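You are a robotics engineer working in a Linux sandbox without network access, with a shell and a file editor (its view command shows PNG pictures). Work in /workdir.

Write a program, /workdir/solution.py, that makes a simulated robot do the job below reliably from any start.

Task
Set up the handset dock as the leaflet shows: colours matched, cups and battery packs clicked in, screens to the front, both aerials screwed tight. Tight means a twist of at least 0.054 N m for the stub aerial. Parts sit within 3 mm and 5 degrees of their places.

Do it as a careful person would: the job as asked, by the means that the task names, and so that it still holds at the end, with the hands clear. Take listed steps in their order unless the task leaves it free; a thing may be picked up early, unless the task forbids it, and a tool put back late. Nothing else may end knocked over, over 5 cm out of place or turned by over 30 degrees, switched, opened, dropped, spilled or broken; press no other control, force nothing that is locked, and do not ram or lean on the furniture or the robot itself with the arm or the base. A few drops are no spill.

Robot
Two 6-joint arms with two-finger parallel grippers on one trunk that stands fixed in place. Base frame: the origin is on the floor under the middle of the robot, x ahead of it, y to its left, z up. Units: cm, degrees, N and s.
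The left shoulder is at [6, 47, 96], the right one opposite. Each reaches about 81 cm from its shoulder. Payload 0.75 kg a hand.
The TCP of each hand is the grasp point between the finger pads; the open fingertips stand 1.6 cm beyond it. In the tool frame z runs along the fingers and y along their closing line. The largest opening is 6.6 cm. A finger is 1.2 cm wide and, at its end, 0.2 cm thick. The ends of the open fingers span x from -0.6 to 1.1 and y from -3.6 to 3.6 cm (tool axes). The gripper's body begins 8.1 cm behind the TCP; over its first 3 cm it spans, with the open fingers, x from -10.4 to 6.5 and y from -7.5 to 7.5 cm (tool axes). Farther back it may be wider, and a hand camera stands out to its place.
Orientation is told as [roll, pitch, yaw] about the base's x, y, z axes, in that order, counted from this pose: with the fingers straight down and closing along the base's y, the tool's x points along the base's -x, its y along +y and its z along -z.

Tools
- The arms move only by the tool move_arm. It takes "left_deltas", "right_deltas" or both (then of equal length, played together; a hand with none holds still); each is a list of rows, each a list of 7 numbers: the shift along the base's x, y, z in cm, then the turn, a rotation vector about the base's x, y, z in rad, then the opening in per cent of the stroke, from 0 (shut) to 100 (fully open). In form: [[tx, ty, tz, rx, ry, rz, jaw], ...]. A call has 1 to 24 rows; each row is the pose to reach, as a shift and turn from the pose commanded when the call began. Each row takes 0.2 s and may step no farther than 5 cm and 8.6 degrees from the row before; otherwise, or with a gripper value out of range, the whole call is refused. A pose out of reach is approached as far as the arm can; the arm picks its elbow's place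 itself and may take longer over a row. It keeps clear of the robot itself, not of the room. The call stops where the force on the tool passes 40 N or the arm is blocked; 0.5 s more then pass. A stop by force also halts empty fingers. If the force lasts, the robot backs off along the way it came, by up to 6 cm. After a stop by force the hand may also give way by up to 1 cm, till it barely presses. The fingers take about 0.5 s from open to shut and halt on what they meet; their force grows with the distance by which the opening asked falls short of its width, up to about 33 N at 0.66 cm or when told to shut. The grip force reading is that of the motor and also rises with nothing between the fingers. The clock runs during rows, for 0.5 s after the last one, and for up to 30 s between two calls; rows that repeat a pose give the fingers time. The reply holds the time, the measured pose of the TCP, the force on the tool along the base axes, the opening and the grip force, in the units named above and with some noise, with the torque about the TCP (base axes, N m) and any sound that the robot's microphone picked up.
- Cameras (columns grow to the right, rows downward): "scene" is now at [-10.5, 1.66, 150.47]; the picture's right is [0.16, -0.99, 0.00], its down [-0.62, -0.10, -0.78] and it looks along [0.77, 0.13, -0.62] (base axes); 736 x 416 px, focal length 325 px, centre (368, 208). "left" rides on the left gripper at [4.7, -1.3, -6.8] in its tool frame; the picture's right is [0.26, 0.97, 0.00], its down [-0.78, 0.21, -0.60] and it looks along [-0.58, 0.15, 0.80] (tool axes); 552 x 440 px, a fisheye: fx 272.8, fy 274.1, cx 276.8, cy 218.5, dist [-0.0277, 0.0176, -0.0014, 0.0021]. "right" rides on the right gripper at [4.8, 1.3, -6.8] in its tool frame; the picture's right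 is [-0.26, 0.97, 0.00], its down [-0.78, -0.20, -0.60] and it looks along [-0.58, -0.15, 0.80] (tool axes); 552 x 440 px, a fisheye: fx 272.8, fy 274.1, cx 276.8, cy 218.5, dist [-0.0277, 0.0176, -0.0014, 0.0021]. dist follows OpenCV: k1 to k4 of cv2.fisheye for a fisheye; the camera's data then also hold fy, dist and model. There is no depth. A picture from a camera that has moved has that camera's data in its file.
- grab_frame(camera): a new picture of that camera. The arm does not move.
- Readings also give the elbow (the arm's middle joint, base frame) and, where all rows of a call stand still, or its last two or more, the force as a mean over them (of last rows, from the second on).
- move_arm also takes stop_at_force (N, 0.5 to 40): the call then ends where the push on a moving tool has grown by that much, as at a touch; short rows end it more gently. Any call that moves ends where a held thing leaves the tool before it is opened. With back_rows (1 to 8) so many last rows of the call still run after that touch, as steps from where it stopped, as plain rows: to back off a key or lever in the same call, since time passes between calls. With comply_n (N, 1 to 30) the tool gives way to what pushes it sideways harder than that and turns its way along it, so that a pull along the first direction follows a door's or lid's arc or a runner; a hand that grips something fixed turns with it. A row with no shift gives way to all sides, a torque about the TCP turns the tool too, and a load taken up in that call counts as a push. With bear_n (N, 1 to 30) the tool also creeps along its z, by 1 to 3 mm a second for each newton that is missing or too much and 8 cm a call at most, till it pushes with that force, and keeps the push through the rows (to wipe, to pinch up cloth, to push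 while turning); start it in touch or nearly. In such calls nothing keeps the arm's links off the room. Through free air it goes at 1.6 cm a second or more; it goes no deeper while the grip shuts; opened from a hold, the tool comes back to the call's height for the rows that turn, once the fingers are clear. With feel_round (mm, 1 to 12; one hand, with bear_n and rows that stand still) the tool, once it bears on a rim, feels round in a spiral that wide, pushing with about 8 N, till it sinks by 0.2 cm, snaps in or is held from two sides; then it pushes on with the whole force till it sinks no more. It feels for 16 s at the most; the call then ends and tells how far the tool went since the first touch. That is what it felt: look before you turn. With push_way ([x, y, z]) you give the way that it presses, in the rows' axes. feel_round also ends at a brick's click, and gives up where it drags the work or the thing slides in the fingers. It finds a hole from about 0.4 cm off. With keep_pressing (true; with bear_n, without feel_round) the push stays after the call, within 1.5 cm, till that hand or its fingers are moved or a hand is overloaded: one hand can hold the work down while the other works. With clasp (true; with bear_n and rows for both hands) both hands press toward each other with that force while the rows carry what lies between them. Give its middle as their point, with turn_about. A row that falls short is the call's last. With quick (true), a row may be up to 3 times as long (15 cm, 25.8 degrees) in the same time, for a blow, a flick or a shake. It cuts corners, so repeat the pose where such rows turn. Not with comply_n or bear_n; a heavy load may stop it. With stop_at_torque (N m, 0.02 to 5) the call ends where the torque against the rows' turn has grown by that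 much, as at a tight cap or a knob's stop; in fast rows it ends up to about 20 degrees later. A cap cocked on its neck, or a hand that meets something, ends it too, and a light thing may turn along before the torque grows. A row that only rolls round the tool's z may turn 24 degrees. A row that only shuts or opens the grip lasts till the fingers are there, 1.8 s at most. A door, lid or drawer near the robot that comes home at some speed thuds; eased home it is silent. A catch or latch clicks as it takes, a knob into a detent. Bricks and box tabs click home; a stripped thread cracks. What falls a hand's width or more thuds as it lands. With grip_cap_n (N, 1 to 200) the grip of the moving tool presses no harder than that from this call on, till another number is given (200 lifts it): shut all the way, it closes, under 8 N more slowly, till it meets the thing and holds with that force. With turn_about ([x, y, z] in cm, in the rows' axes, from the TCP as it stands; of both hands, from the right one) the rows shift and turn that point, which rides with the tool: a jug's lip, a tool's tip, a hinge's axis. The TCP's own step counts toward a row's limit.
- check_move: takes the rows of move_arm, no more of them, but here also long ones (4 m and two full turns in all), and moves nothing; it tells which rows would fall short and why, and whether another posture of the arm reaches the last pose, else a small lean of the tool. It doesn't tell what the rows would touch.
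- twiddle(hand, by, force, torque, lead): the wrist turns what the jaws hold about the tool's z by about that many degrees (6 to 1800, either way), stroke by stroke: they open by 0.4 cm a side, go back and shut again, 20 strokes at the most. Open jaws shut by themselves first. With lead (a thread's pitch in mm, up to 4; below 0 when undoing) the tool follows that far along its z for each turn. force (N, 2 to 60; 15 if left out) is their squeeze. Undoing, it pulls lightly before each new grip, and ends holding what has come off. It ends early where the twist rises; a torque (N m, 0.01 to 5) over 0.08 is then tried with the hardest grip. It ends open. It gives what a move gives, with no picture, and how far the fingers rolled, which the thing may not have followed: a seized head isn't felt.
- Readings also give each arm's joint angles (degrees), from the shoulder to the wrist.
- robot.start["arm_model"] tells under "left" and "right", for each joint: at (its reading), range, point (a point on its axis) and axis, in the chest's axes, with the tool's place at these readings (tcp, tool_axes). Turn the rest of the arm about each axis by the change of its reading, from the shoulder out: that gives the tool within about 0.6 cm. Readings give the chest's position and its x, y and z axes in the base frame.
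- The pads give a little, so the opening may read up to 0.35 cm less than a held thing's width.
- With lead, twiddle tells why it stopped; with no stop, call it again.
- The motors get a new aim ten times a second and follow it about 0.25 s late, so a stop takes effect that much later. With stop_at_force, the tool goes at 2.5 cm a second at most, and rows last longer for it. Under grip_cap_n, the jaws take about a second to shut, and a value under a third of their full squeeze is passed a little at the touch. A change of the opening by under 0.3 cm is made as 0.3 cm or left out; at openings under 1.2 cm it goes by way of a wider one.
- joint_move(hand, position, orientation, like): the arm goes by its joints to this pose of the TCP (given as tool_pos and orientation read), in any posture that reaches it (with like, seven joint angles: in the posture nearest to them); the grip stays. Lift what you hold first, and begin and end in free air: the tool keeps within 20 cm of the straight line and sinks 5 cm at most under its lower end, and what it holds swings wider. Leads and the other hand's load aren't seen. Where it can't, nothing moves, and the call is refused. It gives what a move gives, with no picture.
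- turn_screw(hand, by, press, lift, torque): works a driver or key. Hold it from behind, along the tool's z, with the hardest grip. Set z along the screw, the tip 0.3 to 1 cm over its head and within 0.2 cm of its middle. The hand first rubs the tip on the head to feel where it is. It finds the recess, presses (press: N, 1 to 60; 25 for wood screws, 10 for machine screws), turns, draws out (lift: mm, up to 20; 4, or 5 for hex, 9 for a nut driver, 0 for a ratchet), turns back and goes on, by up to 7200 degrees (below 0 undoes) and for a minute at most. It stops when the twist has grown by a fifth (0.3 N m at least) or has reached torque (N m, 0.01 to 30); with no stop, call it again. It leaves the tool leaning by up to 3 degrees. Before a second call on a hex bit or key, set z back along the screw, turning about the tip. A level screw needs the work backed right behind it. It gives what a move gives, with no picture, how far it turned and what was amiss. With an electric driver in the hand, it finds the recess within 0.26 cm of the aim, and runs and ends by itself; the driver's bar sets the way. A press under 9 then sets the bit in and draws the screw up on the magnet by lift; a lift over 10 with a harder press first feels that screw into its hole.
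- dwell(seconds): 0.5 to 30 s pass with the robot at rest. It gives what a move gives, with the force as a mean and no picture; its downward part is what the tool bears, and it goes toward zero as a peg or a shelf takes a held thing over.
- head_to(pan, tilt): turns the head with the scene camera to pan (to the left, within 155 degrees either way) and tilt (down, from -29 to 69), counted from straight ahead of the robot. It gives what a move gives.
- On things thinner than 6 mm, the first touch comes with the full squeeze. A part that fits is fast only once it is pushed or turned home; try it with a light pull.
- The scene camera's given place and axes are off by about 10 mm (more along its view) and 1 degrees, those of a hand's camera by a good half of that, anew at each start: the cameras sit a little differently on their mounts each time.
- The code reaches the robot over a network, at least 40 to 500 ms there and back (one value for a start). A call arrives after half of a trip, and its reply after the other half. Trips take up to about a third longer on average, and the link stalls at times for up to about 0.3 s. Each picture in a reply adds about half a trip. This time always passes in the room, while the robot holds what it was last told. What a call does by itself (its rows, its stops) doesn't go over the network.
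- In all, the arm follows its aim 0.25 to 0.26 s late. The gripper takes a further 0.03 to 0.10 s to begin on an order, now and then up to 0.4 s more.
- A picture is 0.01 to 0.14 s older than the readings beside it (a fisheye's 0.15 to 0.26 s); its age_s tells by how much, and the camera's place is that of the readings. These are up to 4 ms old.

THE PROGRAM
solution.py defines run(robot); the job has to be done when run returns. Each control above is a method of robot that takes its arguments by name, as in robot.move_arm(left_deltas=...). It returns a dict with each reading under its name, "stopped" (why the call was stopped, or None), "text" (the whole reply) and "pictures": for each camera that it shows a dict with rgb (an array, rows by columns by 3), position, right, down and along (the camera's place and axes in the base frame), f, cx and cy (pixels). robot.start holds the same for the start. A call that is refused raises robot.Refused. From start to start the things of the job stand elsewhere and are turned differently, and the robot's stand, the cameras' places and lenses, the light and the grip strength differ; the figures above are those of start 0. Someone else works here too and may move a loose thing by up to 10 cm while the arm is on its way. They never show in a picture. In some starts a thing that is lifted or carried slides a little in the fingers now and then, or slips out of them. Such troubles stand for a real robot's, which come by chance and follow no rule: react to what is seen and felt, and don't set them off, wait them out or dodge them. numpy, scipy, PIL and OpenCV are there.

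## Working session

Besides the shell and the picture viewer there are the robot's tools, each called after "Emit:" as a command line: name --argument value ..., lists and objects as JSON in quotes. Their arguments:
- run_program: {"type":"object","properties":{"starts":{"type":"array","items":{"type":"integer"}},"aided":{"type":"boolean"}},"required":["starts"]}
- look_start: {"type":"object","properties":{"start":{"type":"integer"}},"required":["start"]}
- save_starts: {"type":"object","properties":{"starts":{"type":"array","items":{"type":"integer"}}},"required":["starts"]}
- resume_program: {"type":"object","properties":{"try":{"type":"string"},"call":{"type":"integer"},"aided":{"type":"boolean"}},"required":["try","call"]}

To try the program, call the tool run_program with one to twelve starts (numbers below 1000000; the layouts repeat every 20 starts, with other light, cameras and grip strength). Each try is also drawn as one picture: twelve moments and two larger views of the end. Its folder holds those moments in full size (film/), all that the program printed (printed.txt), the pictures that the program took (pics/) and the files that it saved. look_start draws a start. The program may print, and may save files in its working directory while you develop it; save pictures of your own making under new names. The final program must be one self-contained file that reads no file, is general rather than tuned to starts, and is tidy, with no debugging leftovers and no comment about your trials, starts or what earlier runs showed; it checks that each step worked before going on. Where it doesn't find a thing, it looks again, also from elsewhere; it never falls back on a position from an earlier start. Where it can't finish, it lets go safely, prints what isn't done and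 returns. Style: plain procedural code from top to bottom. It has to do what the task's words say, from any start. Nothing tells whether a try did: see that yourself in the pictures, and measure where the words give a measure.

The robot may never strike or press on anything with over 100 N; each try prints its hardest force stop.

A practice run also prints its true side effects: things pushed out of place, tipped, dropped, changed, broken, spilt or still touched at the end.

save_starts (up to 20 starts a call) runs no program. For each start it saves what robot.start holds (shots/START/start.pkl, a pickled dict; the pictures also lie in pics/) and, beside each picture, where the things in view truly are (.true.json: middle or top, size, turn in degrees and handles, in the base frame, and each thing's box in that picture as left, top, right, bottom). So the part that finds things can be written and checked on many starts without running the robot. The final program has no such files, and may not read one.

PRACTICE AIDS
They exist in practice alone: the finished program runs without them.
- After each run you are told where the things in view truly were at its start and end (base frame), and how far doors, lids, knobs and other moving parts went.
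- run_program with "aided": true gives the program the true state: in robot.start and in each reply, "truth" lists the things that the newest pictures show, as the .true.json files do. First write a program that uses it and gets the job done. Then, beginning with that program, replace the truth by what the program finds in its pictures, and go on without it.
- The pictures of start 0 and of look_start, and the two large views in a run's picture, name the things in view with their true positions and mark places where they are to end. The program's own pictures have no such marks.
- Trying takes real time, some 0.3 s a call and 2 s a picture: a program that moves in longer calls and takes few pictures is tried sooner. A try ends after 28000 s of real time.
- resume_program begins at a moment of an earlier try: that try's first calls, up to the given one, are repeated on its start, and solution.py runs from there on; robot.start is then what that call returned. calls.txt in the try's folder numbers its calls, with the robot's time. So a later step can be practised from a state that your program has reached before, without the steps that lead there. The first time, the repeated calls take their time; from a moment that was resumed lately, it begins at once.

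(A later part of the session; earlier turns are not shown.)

```bash
cd /workdir; ls; wc -l src/*; cat src/a_base.py src/b_shapes.py
```

```text
dev
keep
pics
runs
shots
solution.py
src
start0
summ.py
  155 src/a_base.py
  195 src/b_shapes.py
  397 src/c_vision.py
  386 src/d_motion.py
   89 src/dev.py
  112 src/e_a_plan.py
  160 src/e_b_handle.py
   82 src/e_bb_seat.py
   58 src/e_c_job.py
   90 src/x_2.py
   38 src/x_cups.py
   15 src/x_shots.py
 1777 total
"""Sets up the handset dock as its leaflet shows.

The dock is found with the scene camera and then serves to calibrate both arms and their
cameras. All poses are told in the frame in which the dock stood at first: the origin on the
board under its middle, x to its back, y to bay A, z up. Lengths are in cm, angles in rad.
"""
import cv2
import numpy as np
from scipy.linalg import block_diag
from scipy.optimize import least_squares
from scipy.spatial import ConvexHull
from scipy.spatial.transform import Rotation

HANDS = ("left", "right")
X, Y, Z = np.eye(3)
RANDOM = np.random.default_rng(1)
LINK = {}      # the robot and its last readings
ARM = {}       # for each hand: calibration, commanded joints and opening
THINGS = {}    # every thing by its name: its shape and where it is
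cv2.setNumThreads(1)


# ---------------------------------------------------------------- frames

def frame(axes=np.eye(3), place=(0, 0, 0)):
    axes, place = np.asarray(axes, float), np.asarray(place, float)
    pose = np.zeros(np.broadcast_shapes(axes.shape[:-2], place.shape[:-1]) + (4, 4))
    pose[..., :3, :3], pose[..., :3, 3], pose[..., 3, 3] = axes, place, 1
    return pose


def shift(*place):
    return frame(place=place)


def rot(vector):
    vector = np.asarray(vector, float)
    return Rotation.from_rotvec(vector.reshape(-1, 3)).as_matrix().reshape(vector.shape + (3,))


def turn(axis, degrees):
    return frame(rot(np.multiply.outer(np.radians(degrees), axis)))


def inv(pose):
    back = np.swapaxes(pose[..., :3, :3], -1, -2)
    return frame(back, -(back @ pose[..., :3, 3:])[..., 0])


def apply(pose, points):
    points = np.asarray(points, float)
    if points.ndim == 1:
        return pose[..., :3, :3] @ points + pose[..., :3, 3]
    return points @ np.swapaxes(pose[..., :3, :3], -1, -2) + pose[..., None, :3, 3]


def moved(pose, step, pivot):
    """The pose shifted by step[:3] and turned by the vector step[3:] about the pivot."""
    step = np.asarray(step, float)
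    axes = rot(step[..., 3:])
    return frame(axes, step[..., :3] + pivot - (axes @ np.asarray(pivot, float)[..., None])[..., 0]) @ pose


def between(first, second, point=(0, 0, 0)):
    """The shift of a point that rides on the pose, and the turn, from the first pose to the second."""
    swing = Rotation.from_matrix(second[:3, :3] @ first[:3, :3].T).as_rotvec()
    return np.r_[apply(second, point) - apply(first, point), swing]


def norm(vector):
    return np.linalg.norm(vector, axis=-1)


def unit(vector):
    return vector / (norm(vector)[..., None] + 1e-12)


def grid(*axes):
    return np.stack(np.meshgrid(*axes, indexing="ij"), -1).reshape(-1, len(axes))


# ---------------------------------------------------------------- the arms

SHOULDER = {"left": shift(6, 47, 96), "right": shift(6, -47, 96)}
JOINT_SIGNS = {"left": np.array([-1, 1, 1, -1, 1, -1]), "right": np.ones(6)}
UPPER_ARM, FOREARM, HAND_LENGTH = np.array([5.955, 0, 30]), 30.0, 19.98
STRAIGHT_DOWN = np.diag([-1.0, 1, -1])
MOUNT = {"left": frame(rot([-0.5435, -0.4187, 1.2644]), [4.667, -1.242, -6.841]),
         "right": frame(rot([-0.4479, -0.5825, 1.7594]), [4.674, 1.295, -6.809])}
STIFFNESS = np.array([50, 270, 260, 12, 42, 12])               # N m / rad
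PLAY = np.radians([0.28, 0.7, 0.3, 0.05, 0.03, 0.15])          # how far each joint trails its aim
CLOSE_ENOUGH = np.radians([0.05, 0.08, 0.08, 0.15, 0.12, 0.2])
PARKED = np.radians([0, -22, 103, 0, 80, 0])
WIDEST = 6.6
PAD = np.array([0.2, 0, 1.0])                                  # where the pads bear, in tool axes
FINGER = np.array([[1.68, 0.43, 0.03, 0.5], [-1, 1.33, 0.28, 1.45], [-3, 2.0, 0.47, 2.3],
                   [-5, 2.68, 0.66, 3.9], [-8.1, 2.68, 0.3, 3.9]])   # z, half width, inner and outer face


def links(joints):
    """Elbow, wrist and tool pose as seen from the shoulder."""
    def about(axis, k):
        return rot(joints[..., k, None] * axis)
    axes = about(Z, 0) @ about(Y, 1)
    elbow = axes @ UPPER_ARM
    axes = axes @ about(Y, 2)
    wrist = elbow + FOREARM * axes[..., 2]
    axes = axes @ about(Z, 3) @ about(Y, 4) @ about(Z, 5)
    return elbow, wrist, frame(axes, wrist + HAND_LENGTH * axes[..., 2])


def solve_joints(pose):
    """Joint angles for a tool pose as seen from the shoulder; nan where it is out of reach."""
    wrist = pose[..., :3, 3] - HAND_LENGTH * pose[..., :3, 2]
    upper, kink = norm(UPPER_ARM), np.arctan2(UPPER_ARM[0], UPPER_ARM[2])
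    cosine = (norm(wrist) ** 2 - upper ** 2 - FOREARM ** 2) / (2 * upper * FOREARM)
    bend = np.arccos(np.clip(cosine, -1, 1))
    waist = np.arctan2(wrist[..., 1], wrist[..., 0])
    lift = (np.arctan2(norm(wrist[..., :2]), wrist[..., 2]) - kink
            - np.arctan2(FOREARM * np.sin(bend), upper + FOREARM * np.cos(bend)))
    forearm = rot(waist[..., None] * Z) @ rot((lift + bend + kink)[..., None] * Y)
    rest = np.swapaxes(forearm, -1, -2) @ pose[..., :3, :3]
    joints = np.stack([waist, lift, bend + kink, np.arctan2(rest[..., 1, 2], rest[..., 0, 2]),
                       np.arccos(np.clip(rest[..., 2, 2], -1, 1)), np.arctan2(rest[..., 2, 1], -rest[..., 2, 0])], -1)
    return np.where(np.abs(cosine)[..., None] <= 1, joints, np.nan)


def sensed(hand):
    """The joint angles that the motors report."""
    reading = LINK["reading"]
    axes = Rotation.from_euler("xyz", reading[hand + "_orientation"], degrees=True).as_matrix() @ STRAIGHT_DOWN
    return solve_joints(inv(SHOULDER[hand]) @ frame(axes, reading[hand + "_tool_pos"]))


def tool(hand, joints=None):
    """Where the tool truly is when the motors report these joint angles."""
    joints = sensed(hand) if joints is None else joints
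    return ARM[hand]["base"] @ links(joints + ARM[hand]["offset"])[2]


def joints_for(hand, pose):
    return solve_joints(inv(ARM[hand]["base"]) @ pose) - ARM[hand]["offset"]


def strain(joints, straightest=35):
    """A cost that grows towards the joints' limits and the stretched arm, and is infinite beyond."""
    angle = np.degrees(joints)
    lowest, highest = np.array([-100, -90, straightest, -165, 20, -165]), np.array([100, 66, 150, 165, 112, 165])
    room = np.minimum(angle - lowest, highest - angle)
    cost = (np.maximum(1 - room / [10, 6, 25, 25, 15, 20], 0) ** 2).sum(-1)
    return np.where((room >= 0).all(-1), cost, np.inf)


def opening(hand):
    return LINK["reading"][hand + "_finger_gap"]


# ---------------------------------------------------------------- the kit

PAINT = dict(blue=(42, 70, 118), green=(42, 92, 58), yellow=(140, 115, 40), black=(34, 35, 36), orange=(180, 110, 62),
             grey=(60, 64, 69), hole=(16, 16, 17), brass=(125, 105, 48), wood=(128, 115, 87), table=(122, 117, 88))
TINTS = ("other", "blue", "green", "yellow", "black", "orange")
BAYS = {"blue": 11.0, "green": 1.0, "yellow": -9.0}
STUDS = {"left": (4.43, 14.8), "right": (4.43, -14.8)}
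DOCK_TOP, POCKET_DEPTH, CUP_FLOOR, BAY_FLOOR, NUT_HEIGHT, STUD_HEIGHT = 2.92, 0.68, 0.8, 0.36, 0.28, 1.05
BOARD_LOW, BOARD_HIGH, BOARD_THICKNESS = np.array([-18.5, -43]), np.array([11.5, 43]), 0.6


def box(xs, ys, zs, bevel=0):
    """The corners of a box with these bounds and with its edges bevelled."""
    points = grid(xs, ys, zs)
    inward = np.sign(points.mean(0) - points)
    return np.vstack([points + bevel * inward * (1 - axis) for axis in np.eye(3)])


def rod(x, y, *profile, sides=24):
    """The corners of an upright rod that has these heights and radii."""
    angles = 2 * np.pi * np.arange(sides) / sides
    return np.array([[x + radius * np.cos(angle), y + radius * np.sin(angle), z] for z, radius in profile for angle in angles])


def label(xs, ys, zs, facing):
    """The corners of a patch of paint, which is taken as a very flat pyramid."""
    return np.vstack([grid(xs, ys, zs), grid(xs, ys, zs).mean(0) + 0.02 * facing])


def dock_solids():
    top, floor = DOCK_TOP, DOCK_TOP - POCKET_DEPTH
    solids = [(box((side * 6, side * 1.95), (-16.5, 16.5), (0, top)), "grey") for side in (-1, 1)]
    cuts = [-16.5] + sorted(y + side * 3.14 for y in BAYS.values() for side in (-1, 1)) + [16.5]
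    solids += [(box((-1.95, 1.95), cuts[k:k + 2], (0, floor if k % 2 else top)), "grey") for k in range(7)]
    for colour, y in BAYS.items():
        solids += [(label((-5.02, -2.38), (y - 4.1, y + 3.13), [top], Z), colour),
                   (rod(-3.6, y - 5, (top, 0.42), (top + 0.01, 0), sides=12), "hole")]
        solids += [(label((-0.31, 0.31), (y + k - 0.16, y + k + 0.16), [floor], Z), "brass") for k in (-0.8, 0, 0.8)]
    for x, y in STUDS.values():
        solids += [(rod(x, y, (top, 0.55), (top + NUT_HEIGHT, 0.55), sides=6), "brass"),
                   (rod(x, y, (top, 0.22), (top + STUD_HEIGHT, 0.22), sides=12), "brass")]
    return solids


def cup_solids(colour):
    solids = [box((-1.9, 1.9), (-3.1, 3.1), (0, CUP_FLOOR), 0.08), box((-1.9, -1.52), (-2.68, 2.68), (CUP_FLOOR, 2.57)),
              np.vstack([box((1.9, inner), (-2.68, 2.68), (CUP_FLOOR, top)) for inner, top in ((1.38, 3.95), (1.6, 4.2))])]
    solids += [np.vstack([box((-1.9, 1.9), (side * 3.1, side * inner), (CUP_FLOOR, top)) for inner, top in ((2.68, 3.95), (2.88, 4.2))])
               for side in (-1, 1)]
    return [(points, colour) for points in solids]


def handset_solids(colour):
    solids = [box((-1.3, 1.3), (-2.6, 2.6), ends, 0.08) for ends in ((0, 4.09), (10.33, 13))]
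    solids += [box((-1.3, 1.3), (side * 2.6, side * 1.89), (0, 13), 0.08) for side in (-1, 1)]
    solids += [box((-1.3, BAY_FLOOR), (-2.6, 2.6), (0, 13), 0.08)]
    return [(points, colour) for points in solids] + [(label([BAY_FLOOR], (-1.59, 1.59), (4.39, 10), X), "black"),
                                                      (label([1.3], (-0.91, 0.91), (10.72, 11.35), X), "orange")]


def pack_solids():
    return [(box((0, 1.2), (-1.8, 1.8), (-3.02, 3.02), 0.08), "black"), (box((1, 1.8), (-2.09, 2.09), (-3.29, 3.29), 0.09), "black"),
            (label([1.8], (-0.93, 0.93), (2.29, 3.21), X), "orange")]


def stylus_solids(colour):
    return [(rod(0, 0, (0, 0.2), (0.5, 0.36), (8.4, 0.36)), colour), (rod(0, 0, (8.4, 0.52), (9.8, 0.52), (10, 0.33)), colour)]


def aerial_solids():
    return [(rod(0, 0, (0, 0.79), (1.45, 0.79)), "black"), (rod(0, 0, (1.45, 0.68), (8.85, 0.48), (9.2, 0.27)), "black")]


def outline(hull):
    """Rows for points along the edges of a convex solid: place, direction, and the normals of the two faces that meet there."""
    rows = [np.zeros((0, 12))]
    for facet, k in grid(np.arange(len(hull.simplices)), np.arange(3)):
        normals = hull.equations[[facet, hull.neighbors[facet, k]], :3]
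        if facet < hull.neighbors[facet, k] and norm(normals[0] - normals[1]) > 0.2:
            start, end = hull.points[np.delete(hull.simplices[facet], k)]
            axis = np.abs(end - start).argmax()
            spacing = max(0.2, np.ptp(hull.points, axis=0).max() / 100)
            low, high = sorted([start[axis] / spacing + 0.37, end[axis] / spacing + 0.37])
            shares = ((np.arange(np.ceil(low), high) - 0.37) * spacing - start[axis]) / (end - start)[axis]
            rest = np.r_[(end - start) / norm(end - start), normals.ravel()]
            rows.append(np.c_[start + np.outer(shares, end - start), np.tile(rest, (len(shares), 1))])
    return np.vstack(rows)


def add_thing(name, kind, solids):
    """Enters a thing that is made of convex solids, each given by its corners and its paint."""
    hulls, paints = [ConvexHull(points) for points, _ in solids], [paint for _, paint in solids]
    planes = [np.unique(hull.equations.round(6), axis=0) for hull in hulls]
    edges = np.vstack([outline(hull) for hull in hulls])
    low, high = np.array([hull.min_bound for hull in hulls]), np.array([hull.max_bound for hull in hulls])
    THINGS[name] = dict(
        name=name, kind=kind, is_rod=kind in ("stylus", "aerial"), low=low, high=high,
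        middle=(low.min(0) + high.max(0)) / 2, half=(high.max(0) - low.min(0)) / 2,
        planes=np.vstack(planes), owner=np.repeat(np.arange(len(planes)), [len(some) for some in planes]),
        outline=edges[np.unique(np.c_[edges[:, :3], edges[:, 6:9] + edges[:, 9:]].round(3), axis=0, return_index=True)[1]],
        paint=np.log(np.array([PAINT[paint] for paint in paints]) + 10.0),
        tint=np.array([TINTS.index(paint) if paint in TINTS else 0 for paint in paints]), on=None, at=None, done=False)


def add_kit():
    add_thing("table", "ground", [(box((-22, 50), (-65, 65), (-3, -BOARD_THICKNESS)), "table")])
    add_thing("board", "ground", [(box(*zip(BOARD_LOW, BOARD_HIGH), (-BOARD_THICKNESS, 0)), "wood")])
    add_thing("rack", "fixture", [(box((-12, -9), (-38.5, -22.5), (0, 2.15)), "wood")])
    add_thing("dock", "fixture", dock_solids())
    for thing in THINGS.values():
        thing["at"] = np.eye(4)
    for colour in BAYS:
        add_thing(colour + " handset", "handset", handset_solids(colour))
        add_thing(colour + " cup", "cup", cup_solids(colour))
        add_thing(colour + " stylus", "stylus", stylus_solids(colour))
    for number in "123":
        add_thing("pack " + number, "pack", pack_solids())
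    for number in "12":
        add_thing("aerial " + number, "aerial", aerial_solids())


def of_kind(*kinds):
    return [thing for thing in THINGS.values() if thing["kind"] in kinds]


def parts():
    return of_kind("handset", "cup", "stylus", "pack", "aerial")


def anchor(name):
    """The pose of what a thing rides on: a hand, another thing, or (None) the room."""
    if name in HANDS:
        return tool(name)
    return np.eye(4) if name is None else where(THINGS[name])


def where(thing):
    return anchor(thing["on"]) @ thing["at"]


def set_pose(thing, pose):
    thing["at"] = inv(anchor(thing["on"])) @ pose


def attach(thing, name, pose=None):
    pose = where(thing) if pose is None else pose
    thing["on"] = name
    set_pose(thing, pose)


def rides_on(thing, name):
    return thing["on"] == name or (thing["on"] in THINGS and rides_on(THINGS[thing["on"]], name))


def is_placed(thing):
    return thing["at"] is not None and (thing["on"] not in THINGS or is_placed(THINGS[thing["on"]]))


def placed():
    return [thing for thing in THINGS.values() if is_placed(thing)]


def centre(thing):
    return apply(where(thing), thing["middle"])


def corners(thing):
    return thing["middle"] + thing["half"] * grid(*[(-1, 1)] * 3)


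def ground_height(places):
    """The height of the table, the board or the dock under these places."""
    on_board = ((places[..., :2] > BOARD_LOW) & (places[..., :2] < BOARD_HIGH)).all(-1)
    on_dock = (np.abs(apply(inv(where(THINGS["dock"])), places)[..., :2]) < THINGS["dock"]["half"][:2]).all(-1)
    return np.where(on_dock, DOCK_TOP, np.where(on_board, 0, -BOARD_THICKNESS))


# For each kind, the ways it can rest: which of its axes then points up, and what it costs to set it down so.
RESTS = dict(handset=[(X, 0.0), (Z, 0.5), (-X, 0.2), (Y, None), (-Y, None)],
             cup=[(Z, 0.0), (Y, 0.3), (-Y, 0.3), (X, 0.3), (-X, 0.3), (-Z, None)],
             pack=[(X, 0.0), (-X, None), (Z, 1.0), (-Z, 1.0)],
             aerial=[(Z, 0.5), (X, None)],
             stylus=[(Z, None), (X, 1.0)])


def resting(thing, up, places):
    """Poses of the thing with this axis up and its middle over the places (x, y, yaw in degrees)."""
    tip = np.cross(up, Z) * np.pi / 2 if abs(up @ Z) < 0.5 else X * np.pi * (up @ Z < 0)
    spots = places * [1, 1, 0]
    spots[:, 2] = ground_height(spots) + abs(up @ thing["half"])
    if thing["kind"] == "stylus" and up @ Z > 0.5:
        spots[:, 2] += 0.4
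    return frame(place=spots) @ turn(Z, places[:, 2]) @ frame(rot(tip)) @ shift(*-thing["middle"])
```

```bash
cd /workdir; cat src/c_vision.py
```

```text
# ---------------------------------------------------------------- pictures

def project(picture, points):
    """Pixels of points that are given in the camera's axes."""
    x, y, z = points[..., 0], points[..., 1], points[..., 2]
    if "dist" in picture:
        k1, k2, k3, k4 = picture["dist"]
        off_axis = np.hypot(x, y) + 1e-9
        angle = np.minimum(np.arctan2(off_axis, z), 1.7)
        square = angle * angle
        scale = angle * (1 + square * (k1 + square * (k2 + square * (k3 + square * k4)))) / off_axis
    else:
        scale = 1 / np.maximum(z, 1e-3)
    return np.stack([picture["f"] * scale * x + picture["cx"], picture.get("fy", picture["f"]) * scale * y + picture["cy"]], -1)


def pixels(picture, points):
    return project(picture, apply(inv(picture["pose"]), points))


def lookup(image, places):
    """The image at these pixels; beyond the frame, at its border."""
    height, width = image.shape[:2]
    return image[np.clip(places[..., 1] + 0.5, 0, height - 1).astype(int), np.clip(places[..., 0] + 0.5, 0, width - 1).astype(int)]


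def paint_hull(image, places, value, grow=0):
    hull = cv2.convexHull(np.clip(places, -2000, 2000).round().astype(np.int32))
    cv2.fillConvexPoly(image, hull, value)
    if grow:
        cv2.polylines(image, [hull], True, value, 2 * grow + 1)


def given_pose(picture):
    left, _, right = np.linalg.svd(np.stack([picture["right"], picture["down"], picture["along"]], 1))
    return frame(left @ right, picture["position"])


def grab(camera):
    picture = dict(LINK["robot"].grab_frame(camera=camera)["pictures"][camera])
    picture["log"] = cv2.GaussianBlur(np.log(np.asarray(picture["rgb"], np.float32) + 10), (0, 0), 0.6)
    picture["hidden"] = np.ones(picture["log"].shape[:2], np.uint8)
    picture["hidden"][4:-4, 4:-4] = 0
    picture["pose"] = given_pose(picture)
    dev_picture(camera, picture)  # DEV
    return picture


def look(hand):
    """A picture from the hand's camera, with its true pose and with what the robot hides marked."""
    picture, arm = grab(hand), ARM[hand]
    picture["joints"] = solve_joints(inv(SHOULDER[hand]) @ picture["pose"] @ inv(arm["given_mount"]))
    picture["pose"] = tool(hand, picture["joints"]) @ arm["mount"]
    hidden = picture["hidden"]
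    rows, columns = np.indices(hidden.shape)
    hidden[np.hypot(columns - picture["cx"], rows - picture["cy"]) > 276] = 1
    heights = np.linspace(FINGER[0, 0], FINGER[-1, 0], 16)
    half, inner, outer = (np.interp(-heights, -FINGER[:, 0], FINGER[:, k]) for k in (1, 2, 3))
    for side in (-1, 1):
        rings = np.stack([np.c_[PAD[0] + edge * half, side * (opening(hand) / 2 + face), heights]
                          for edge in (-1, 0, 1) for face in (inner, outer)], 1)
        rings = project(picture, apply(inv(arm["mount"]), rings))
        for k in range(len(rings) - 1):
            paint_hull(hidden, rings[k:k + 2].reshape(-1, 2), 1, 4)
    other = other_hand(hand)
    centres, radii = arm_spheres(other, sensed(other)[None], opening(other))
    for point, radius in zip(apply(inv(picture["pose"]), centres[0]), radii):
        if point[2] > radius:
            place = project(picture, point).round().astype(int)
            cv2.circle(hidden, tuple(place.tolist()), int(1.2 * picture["f"] * (radius + 0.7) / norm(point)), 1, -1)
    return picture


def tints(picture):
    """For each pixel, its number in TINTS; the board's wood tells the light and the colour cast."""
    if "tints" not in picture:
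        places = pixels(picture, grid(np.arange(-17, 11, 1.0), np.arange(-42, 43, 1.0), [0.0]))
        seen = lookup(picture["log"], places[lookup(picture["hidden"], places) == 0]) - np.log(np.array(PAINT["wood"]) + 10)
        seen = seen[np.ptp(seen, axis=1) < 0.35]
        if len(seen) > 30:
            LINK["light"] = np.median(seen[seen.mean(1) >= np.percentile(seen.mean(1), 60)], 0)
        red, green, blue = np.moveaxis(picture["log"] - LINK.get("light", 0), -1, 0)
        picture["tints"] = np.select(
            [(blue - red > 0.4) & (blue - green > 0.18), (green - red > 0.25) & (green - blue > 0.12),
             (red - green > 0.29) & (green - blue > 0.18), green - blue > 0.5,
             (red + green + blue < 3 * np.log(72)) & (green - blue < 0.22)],
            [TINTS.index(name) for name in ("blue", "green", "orange", "yellow", "black")], 0).astype(np.uint8)
    return picture["tints"]


# ---------------------------------------------------------------- what the things should look like

def cast_at(thing, eye, rays):
    """Which rays (in the thing's axes) meet it, how far away, and on which of its planes."""
    inverse = 1 / np.where(np.abs(rays) < 1e-9, 1e-9, rays)
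    first, second = ((thing["middle"] + side * thing["half"] - eye) * inverse for side in (-1, 1))
    index = np.flatnonzero(np.maximum(np.minimum(first, second).max(1), 0) <= np.maximum(first, second).min(1))
    planes, owner = thing["planes"], thing["owner"]
    slope = planes[:, :3] @ rays[index].T + 1e-12
    depth = -(planes @ np.r_[eye, 1])[:, None] / slope
    entering, starts = np.where(slope < 0, depth, -np.inf), np.flatnonzero(np.diff(owner, prepend=-1))
    near, far = np.maximum.reduceat(entering, starts), np.minimum.reduceat(np.where(slope < 0, np.inf, depth), starts)
    near[(near > far) | (near < 0)] = np.inf
    hit = np.isfinite(near.min(0))
    return index[hit], near.min(0)[hit], np.where(owner[:, None] == near.argmin(0), entering, -np.inf).argmax(0)[hit]


def cast(scene, eye, rays):
    """What each ray meets first in a scene, which is a list of things with their poses."""
    count = len(rays)
    seen = dict(depth=np.full(count, 1e3), paint=np.full((count, 3), 4.9), tint=np.zeros(count, int),
                normal=np.zeros((count, 3)), name=np.full(count, "", object))
    for thing, pose in scene:
        index, depth, plane = cast_at(thing, (eye - pose[:3, 3]) @ pose[:3, :3], rays @ pose[:3, :3])
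        nearer = depth < seen["depth"][index]
        index, solid = index[nearer], thing["owner"][plane[nearer]]
        seen["depth"][index], seen["normal"][index] = depth[nearer], thing["planes"][plane[nearer], :3] @ pose[:3, :3].T
        seen["paint"][index], seen["tint"][index], seen["name"][index] = thing["paint"][solid], thing["tint"][solid], thing["name"]
    return seen


def present_scene():
    return [(thing, where(thing)) for thing in placed()]


def visible_edges(picture, camera, scene, thing):
    """The points of the thing's outline that should show as edges, with the change of colour across each."""
    pose, eye, into_camera = where(thing), camera[:3, 3], inv(camera)
    points, along, first, second = np.split(thing["outline"], 4, axis=1)
    facing = [((apply(inv(pose), eye) - points) * normal).sum(1) > 0 for normal in (first, second)]
    is_crease = facing[0] & facing[1] & ((first * second).sum(1) < 0.6)
    points, along = apply(pose, points), along @ pose[:3, :3].T
    across = np.cross(along, unit(points - eye))
    keep = (is_crease | (facing[0] != facing[1])) & (norm(across) > 0.12)
    keep &= lookup(picture["hidden"], project(picture, apply(into_camera, points))) == 0
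    points, along, across, length = points[keep], along[keep], unit(across[keep]), norm(across[keep])
    distance = norm(points - eye)
    step = np.maximum(0.05, 0.0025 * distance)
    one, two = (cast(scene, eye, unit(points - eye + side * step[:, None] * across)) for side in (1, -1))
    keep = distance - np.minimum(one["depth"], two["depth"]) < 0.12 + 5 * step
    keep &= (one["name"] == thing["name"]) | (two["name"] == thing["name"])
    colour = one["paint"] - two["paint"]
    shade = np.log((1.63 + np.maximum(one["normal"][:, 2], -0.4)) / (1.63 + np.maximum(two["normal"][:, 2], -0.4)))
    keep &= ((np.abs(colour).max(1) > 0.05) | (norm(one["normal"] - two["normal"]) > 0.9)
             | ((np.abs(one["depth"] - two["depth"]) > 0.5) & (np.abs(shade) > 0.1)))
    points, along, across = points[keep], along[keep], across[keep]
    places = project(picture, apply(into_camera, points))
    normal = unit(project(picture, apply(into_camera, points + 0.01 * along)) - places)[:, ::-1] * [-1, 1]
    rate = ((project(picture, apply(into_camera, points + 0.01 * across)) - places) * normal).sum(1)[:, None] / 0.01
    return dict(points=points, places=places, normal=normal * np.sign(rate), rate=across * np.abs(rate),
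                colour=colour[keep], shade=shade[keep], length=np.minimum(2.5 * length[keep], 1))


def edge_response(picture, edges, reach):
    """How well the picture shows each expected edge at offsets across it, and how much each edge counts."""
    offsets = np.arange(-reach - 1, reach + 1.1, 0.5)
    line = edges["places"][:, None] + offsets[:, None] * edges["normal"][:, None]
    profile = 0
    for aside in (-1.5, 0, 1.5):
        places = (line + aside * edges["normal"][:, None, ::-1] * [-1, 1]).astype(np.float32)
        profile = profile + cv2.remap(picture["log"], places, None, cv2.INTER_LINEAR, borderMode=cv2.BORDER_REPLICATE) / 3
    change = profile[:, 4:] - profile[:, :-4]
    hue = edges["colour"] - edges["colour"].mean(1, keepdims=True)
    light, vivid = edges["colour"].mean(1) + edges["shade"], norm(hue) > 0.3
    trust = np.where(np.abs(light) > 0.25, light, 0) * np.where(vivid, 0.3, 1)
    response = (change * hue[:, None]).sum(2) + trust[:, None] * change.mean(2)
    response /= np.maximum(0.7 * (norm(hue) ** 2 + trust * light), 1e-3)[:, None]
    plain = (norm(hue) < 0.15) & (trust == 0)
    response[plain] = np.abs(change[plain].mean(2)) / 0.25
    weight = np.where(vivid, 1, np.clip(np.abs(light), 0.3, 1) * np.where(plain, 0.5, 1))
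    return offsets[2:-2], np.maximum(response, 0), weight * edges["length"]


def likeliest_edge(offsets, response, expected, blur):
    """The offset of the best edge near the expected one, and how sure it is."""
    left, middle, right = response[:, :-2], response[:, 1:-1], response[:, 2:]
    score = ((middle >= left) & (middle > right)) * np.minimum(middle, 1) ** 1.5
    score = score * np.exp(-0.5 * ((offsets[1:-1] - expected[:, None]) / blur) ** 2)
    best = np.arange(len(score)), score.argmax(1)
    fine = 0.5 * (left[best] - right[best]) / np.minimum(left[best] - 2 * middle[best] + right[best], -1e-6)
    return offsets[1:-1][best[1]] + 0.5 * np.clip(fine, -1, 1), score[best] ** 2 / (score.sum(1) + 0.05)


def leeway(place, angle, axes=np.eye(3)):
    """The weights that hold a pose to its expected place (cm) and turn (degrees) along these axes."""
    return block_diag(*(axes / (np.ones(3) * spread) ** 2 @ axes.T for spread in (place, np.radians(angle))))


FIXED = leeway(1e-3, 1e-2)
SLIDING = leeway([0.7, 0.7, 0.03], [0.2, 0.2, 8])
LOOSE = leeway(0.5, 6)
CAMERA_LEEWAY = leeway(0.06, 0.15)


def fit(pictures, movable, blur=6, camera_leeway=CAMERA_LEEWAY):
    """Moves things, given with their leeway, till their edges lie on those of the pictures.

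    Each gets its "support", the share of its edges that were found, and "shown", how many were looked for.
    Returns the cameras' poses, which give way a little too.
    """
    things = [thing for thing, _ in movable]
    poses = [where(thing) for thing in things] + [picture["pose"] for picture in pictures]
    pivots = [centre(thing) for thing in things] + [picture["pose"][:3, 3] for picture in pictures]
    prior = block_diag(*[weights for _, weights in movable], *[camera_leeway] * len(pictures))
    steps = np.zeros((len(poses), 6))
    cameras = poses[len(things):]
    for width in np.r_[np.geomspace(blur, 1, 1 + int(np.ceil(np.log(blur) / 0.6))), 1]:
        scene, found = present_scene(), []
        for j, k in grid(np.arange(len(things)), np.arange(len(things), len(poses))):
            edges = visible_edges(pictures[k - len(things)], cameras[k - len(things)], scene, things[j])
            if len(edges["points"]):
                slopes = np.zeros((len(edges["points"]), len(poses), 6))
                for index, sign in ((j, 1), (k, -1)):
                    slopes[:, index] = sign * np.c_[edges["rate"], np.cross(edges["points"] - pivots[index], edges["rate"])]
                offsets, response, weight = edge_response(pictures[k - len(things)], edges, int(2 * width + 2))
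                found.append((slopes.reshape(len(weight), -1), response, weight, np.full(len(weight), j), norm(edges["rate"])))
        if not found:
            for thing in things:
                thing.update(support=0, shown=0)
            break
        slopes, response, weight, owner, scale = (np.concatenate(column) for column in zip(*found))
        change = np.zeros(steps.size)
        for _ in range(3):
            target, sure = likeliest_edge(offsets, response, slopes @ change, width)
            weighted = slopes.T * weight * sure / (2 * width) ** 2
            change = np.linalg.solve(weighted @ slopes + prior, weighted @ target - prior @ steps.ravel())
        steps += change.reshape(-1, 6)
        met = (response * (np.abs(offsets - (slopes @ change)[:, None]) < np.maximum(0.8, 0.05 * scale)[:, None])).max(1) > 0.4
        for j, thing in enumerate(things):
            set_pose(thing, moved(poses[j], steps[j], pivots[j]))
            thing["shown"] = (weight ** 2)[owner == j].sum()
            thing["support"] = (weight ** 2 * met)[owner == j].sum() / (thing["shown"] + 3)
        cameras = [moved(*triple) for triple in zip(poses, steps, pivots)][len(things):]
    dev_fit(pictures, movable, poses, steps)  # DEV
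    return cameras


def colour_match(pictures, thing):
    """The share of the thing's visible surface that has the colour it should have."""
    points = apply(where(thing), thing["middle"] + thing["half"] * RANDOM.uniform(-1, 1, (800, 3)))
    scene, right, looked_at = present_scene(), 0, 0
    for picture in pictures:
        eye, places = picture["pose"][:3, 3], pixels(picture, points)
        seen = cast(scene, eye, unit(points - eye))
        visible = (seen["name"] == thing["name"]) & (seen["tint"] > 0) & (lookup(picture["hidden"], places) == 0)
        right += (visible & (lookup(tints(picture), places) == seen["tint"])).sum()
        looked_at += visible.sum()
    return right / (looked_at + 10)


# ---------------------------------------------------------------- searching pictures

def climb(score, poses, spread, point, rounds=5, brood=250):
    """The best pose that random steps of shrinking size, turning about a point of the pose, lead to."""
    for k in range(rounds):
        best = poses[np.argsort(-score(poses))[:8]]
        parents = best[RANDOM.integers(len(best), size=brood)]
        steps = RANDOM.normal(size=(brood, 6)) * spread * 0.1 ** (k / rounds)
        poses = np.concatenate([best, moved(parents, steps, apply(parents, point))])
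    scores = score(poses)
    return poses[scores.argmax()], scores.max()


def dock_likeness(picture, views):
    """For poses of the dock in the camera's axes, how well its colours and the wood about it match the picture."""
    if "pattern" not in LINK:
        points = np.r_[grid(np.arange(-9, 9.1, 2.0), np.arange(-19.25, 20, 3.5), [DOCK_TOP]),
                       grid([-4.4, -3.0], np.add.outer(list(BAYS.values()), [-3.2, -1.8, 1.0, 2.3]).ravel(), [DOCK_TOP])]
        paint = cast([(THINGS[name], np.eye(4)) for name in ("board", "dock")], 1e2 * Z, unit(points - 1e2 * Z))["paint"]
        LINK["pattern"] = points, paint
    points, paint = LINK["pattern"]
    if "soft" not in picture:
        picture["soft"] = cv2.GaussianBlur(picture["log"], (0, 0), 1.5)
    places = project(picture, apply(views, points))
    shown = (lookup(picture["hidden"], places) == 0)[..., None]
    count = shown.sum(1, keepdims=True) + 1e-6
    seen, due = ((colours - (colours * shown).sum(1, keepdims=True) / count) * shown
                 for colours in (lookup(picture["soft"], places), paint))
    seen, due = (colours - 0.6 * colours.mean(2, keepdims=True) for colours in (seen, due))
    match = (seen * due).sum((1, 2)) / np.sqrt((seen ** 2).sum((1, 2)) * (due ** 2).sum((1, 2)) + 1e-6)
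    return match * np.minimum(count.ravel() / len(points) * 2, 1)


def evidence(picture, thing):
    """An image that is 1 where the thing's colour shows unexplained, -1 where it can't be, and 0 where unknown."""
    own = tints(picture) == thing["tint"][0]
    covered, explained = np.zeros((2,) + own.shape, np.uint8)
    for other, pose in present_scene():
        if other["kind"] != "ground" and other is not thing:
            for low, high, tint in zip(other["low"], other["high"], other["tint"]):
                places = pixels(picture, apply(pose, grid(*np.linspace(low, high, 3).T)))
                paint_hull(covered, places, 1)
                if tint == thing["tint"][0]:
                    paint_hull(explained, places, 1, 2)
    image = np.where(own, 1.0 - explained, np.where(np.isin(tints(picture), thing["tint"]), 0, 0.7 * covered - 1))
    if thing["tint"][0] == TINTS.index("black"):
        image[own & (covered > 0)] *= 0.3
    return (image * (1 - picture["hidden"])).astype(np.float32)


def silhouette_score(thing, pictures, images, poses):
    """The evidence inside the thing's outline less that close around it, summed over the pictures."""
    inner = thing["half"] * ([0.68, 0.68, 1] if thing["is_rod"] else 1)
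    points, areas, is_outer = [], [], []
    for outer, k, side in grid([0, 1], np.arange(3), [-1, 1]):
        half = inner + outer * np.clip(0.7 * inner, 0.6, 1.2)
        counts = np.clip(np.ceil(half * 1.3), 2, 6).astype(int)
        face = grid(*[[side] if j == k else (2 * np.arange(n) + 1) / n - 1 for j, n in enumerate(counts)]) * half
        points.append(face + thing["middle"])
        areas.append(np.tile(side * np.eye(3)[k] * half.prod() / half[k] / len(face), (len(face), 1)))
        is_outer += [outer == 1] * len(face)
    points, areas, is_outer = np.vstack(points), np.vstack(areas), np.array(is_outer)
    total = np.zeros(len(poses))
    for picture, image in zip(pictures, images):
        views = inv(picture["pose"]) @ poses
        eyes = inv(views)[:, :3, 3] - thing["middle"]
        seen = lookup(image, project(picture, apply(views, points)))
        seen = np.where(is_outer, -0.6 * np.maximum(seen, 0), seen + 0.6 * np.maximum(seen, 0))
        total += (np.maximum(unit(eyes) @ areas.T, 0) * seen).sum(1) * np.minimum(35 / norm(eyes), 1) ** 2
    return total / (norm(areas[~is_outer]).sum() / 4)


def rest_leeway(thing, pose):
    if thing["kind"] == "stylus" and pose[2, 2] > 0.7:
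        return leeway([0.7, 0.7, 0.1], [3, 3, 1])
    if thing["is_rod"] and pose[2, 2] < 0.7:
        return leeway([0.7, 0.7, 0.2], [2, 2, 8])
    return SLIDING


def is_confirmed(thing):
    return thing["support"] > 0.6 and thing["shown"] > 15


def rough_guesses(thing, pictures, images, low, high):
    """The likeliest resting poses of the thing within these bounds, by its outline alone, with their merits."""
    def score(poses):
        return silhouette_score(thing, pictures, images, poses)
    spacing = 0.4 if thing["is_rod"] else 0.8
    places = grid(np.arange(low[0], high[0], spacing), np.arange(low[1], high[1], spacing), [0.0])
    guesses = []
    for up in [up for up in (X, Y, Z) if any(abs(up @ rest) for rest, _ in RESTS[thing["kind"]])]:
        middles = places + np.outer(ground_height(places) + up @ thing["half"], Z)
        seen = np.array([lookup(image, pixels(picture, middles)) for picture, image in zip(pictures, images)])
        votes = seen.sum(0) + 1.3 * RANDOM.random(len(places))
        if thing["kind"] == "handset":
            votes += cv2.dilate(seen.sum(0).reshape(len(np.unique(places[:, 0])), -1), np.ones((7, 7))).ravel()
        likely = places[np.argsort(-votes)[:min(450, (votes > 1.31).sum() + 1)]]
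        yaws = [0] if thing["is_rod"] and up is Z else np.arange(0, 180, 15)
        poses = resting(thing, up, (likely[:, None] + np.outer(yaws, Z)).reshape(-1, 3))
        scores = score(poses)
        for _ in range(3):
            if len(poses):
                near = norm(apply(poses, thing["middle"]) - apply(poses[scores.argmax()], thing["middle"])) < 4
                seeds = poses[near][np.argsort(-scores[near])[:8]]
                guesses.append(climb(score, seeds, [0.6, 0.6, 0, 0, 0, 0.12], thing["middle"], 4, 80))
                poses, scores = poses[~near], scores[~near]
    return sorted(guesses, key=lambda guess: -guess[1])


def best_flip(thing, pose, pictures):
    """Fits the thing each way round that has this outline. Returns the best credit and its pose, or (0, None)."""
    best = 0, None
    for flip in [np.eye(4), turn(X, 180)] + ([] if thing["is_rod"] else [turn(Y, 180), turn(Z, 180)]):
        flipped = pose @ shift(*thing["middle"]) @ flip @ shift(*-thing["middle"])
        if thing["is_rod"] and flipped[2, 2] < -0.7:
            continue
        set_pose(thing, flipped)
        fit(pictures, [(thing, rest_leeway(thing, flipped))], 4)
        match = colour_match(pictures, thing)
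        credit = thing["shown"] * (thing["support"] - 0.45) * match ** 2
        dev_note("   guess", thing["name"], centre(thing), where(thing)[2, :3], thing["support"], thing["shown"], match, credit)  # DEV
        if is_confirmed(thing) and match > 0.45 and credit > best[0]:
            best = credit, where(thing)
    return best


def search(thing, pictures, low=BOARD_LOW, high=BOARD_HIGH):
    """Looks for the thing, resting in any way, within these bounds. Tells whether it was found."""
    thing.update(on=None, at=None)
    images = [evidence(picture, thing) for picture in pictures]
    credit, found, first_merit = 0, None, 0
    for pose, merit in rough_guesses(thing, pictures, images, low, high)[:5]:
        if merit < max(0.25, 0.8 * first_merit):
            break
        middle = apply(pose, thing["middle"])
        if found is not None and norm(middle - apply(found, thing["middle"])) > 4:
            continue
        views = [picture for picture, image in zip(pictures, images) if silhouette_score(thing, [picture], [image], pose[None]) > 0.15]
        views = sorted(views, key=lambda picture: norm(picture["pose"][:3, 3] - middle))[:4]
        new_credit, fitted = best_flip(thing, pose, views) if views else (0, None)
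        if new_credit > credit:
            credit, found, first_merit = new_credit, fitted, max(first_merit, merit)
    thing["at"] = found
    return found is not None
```

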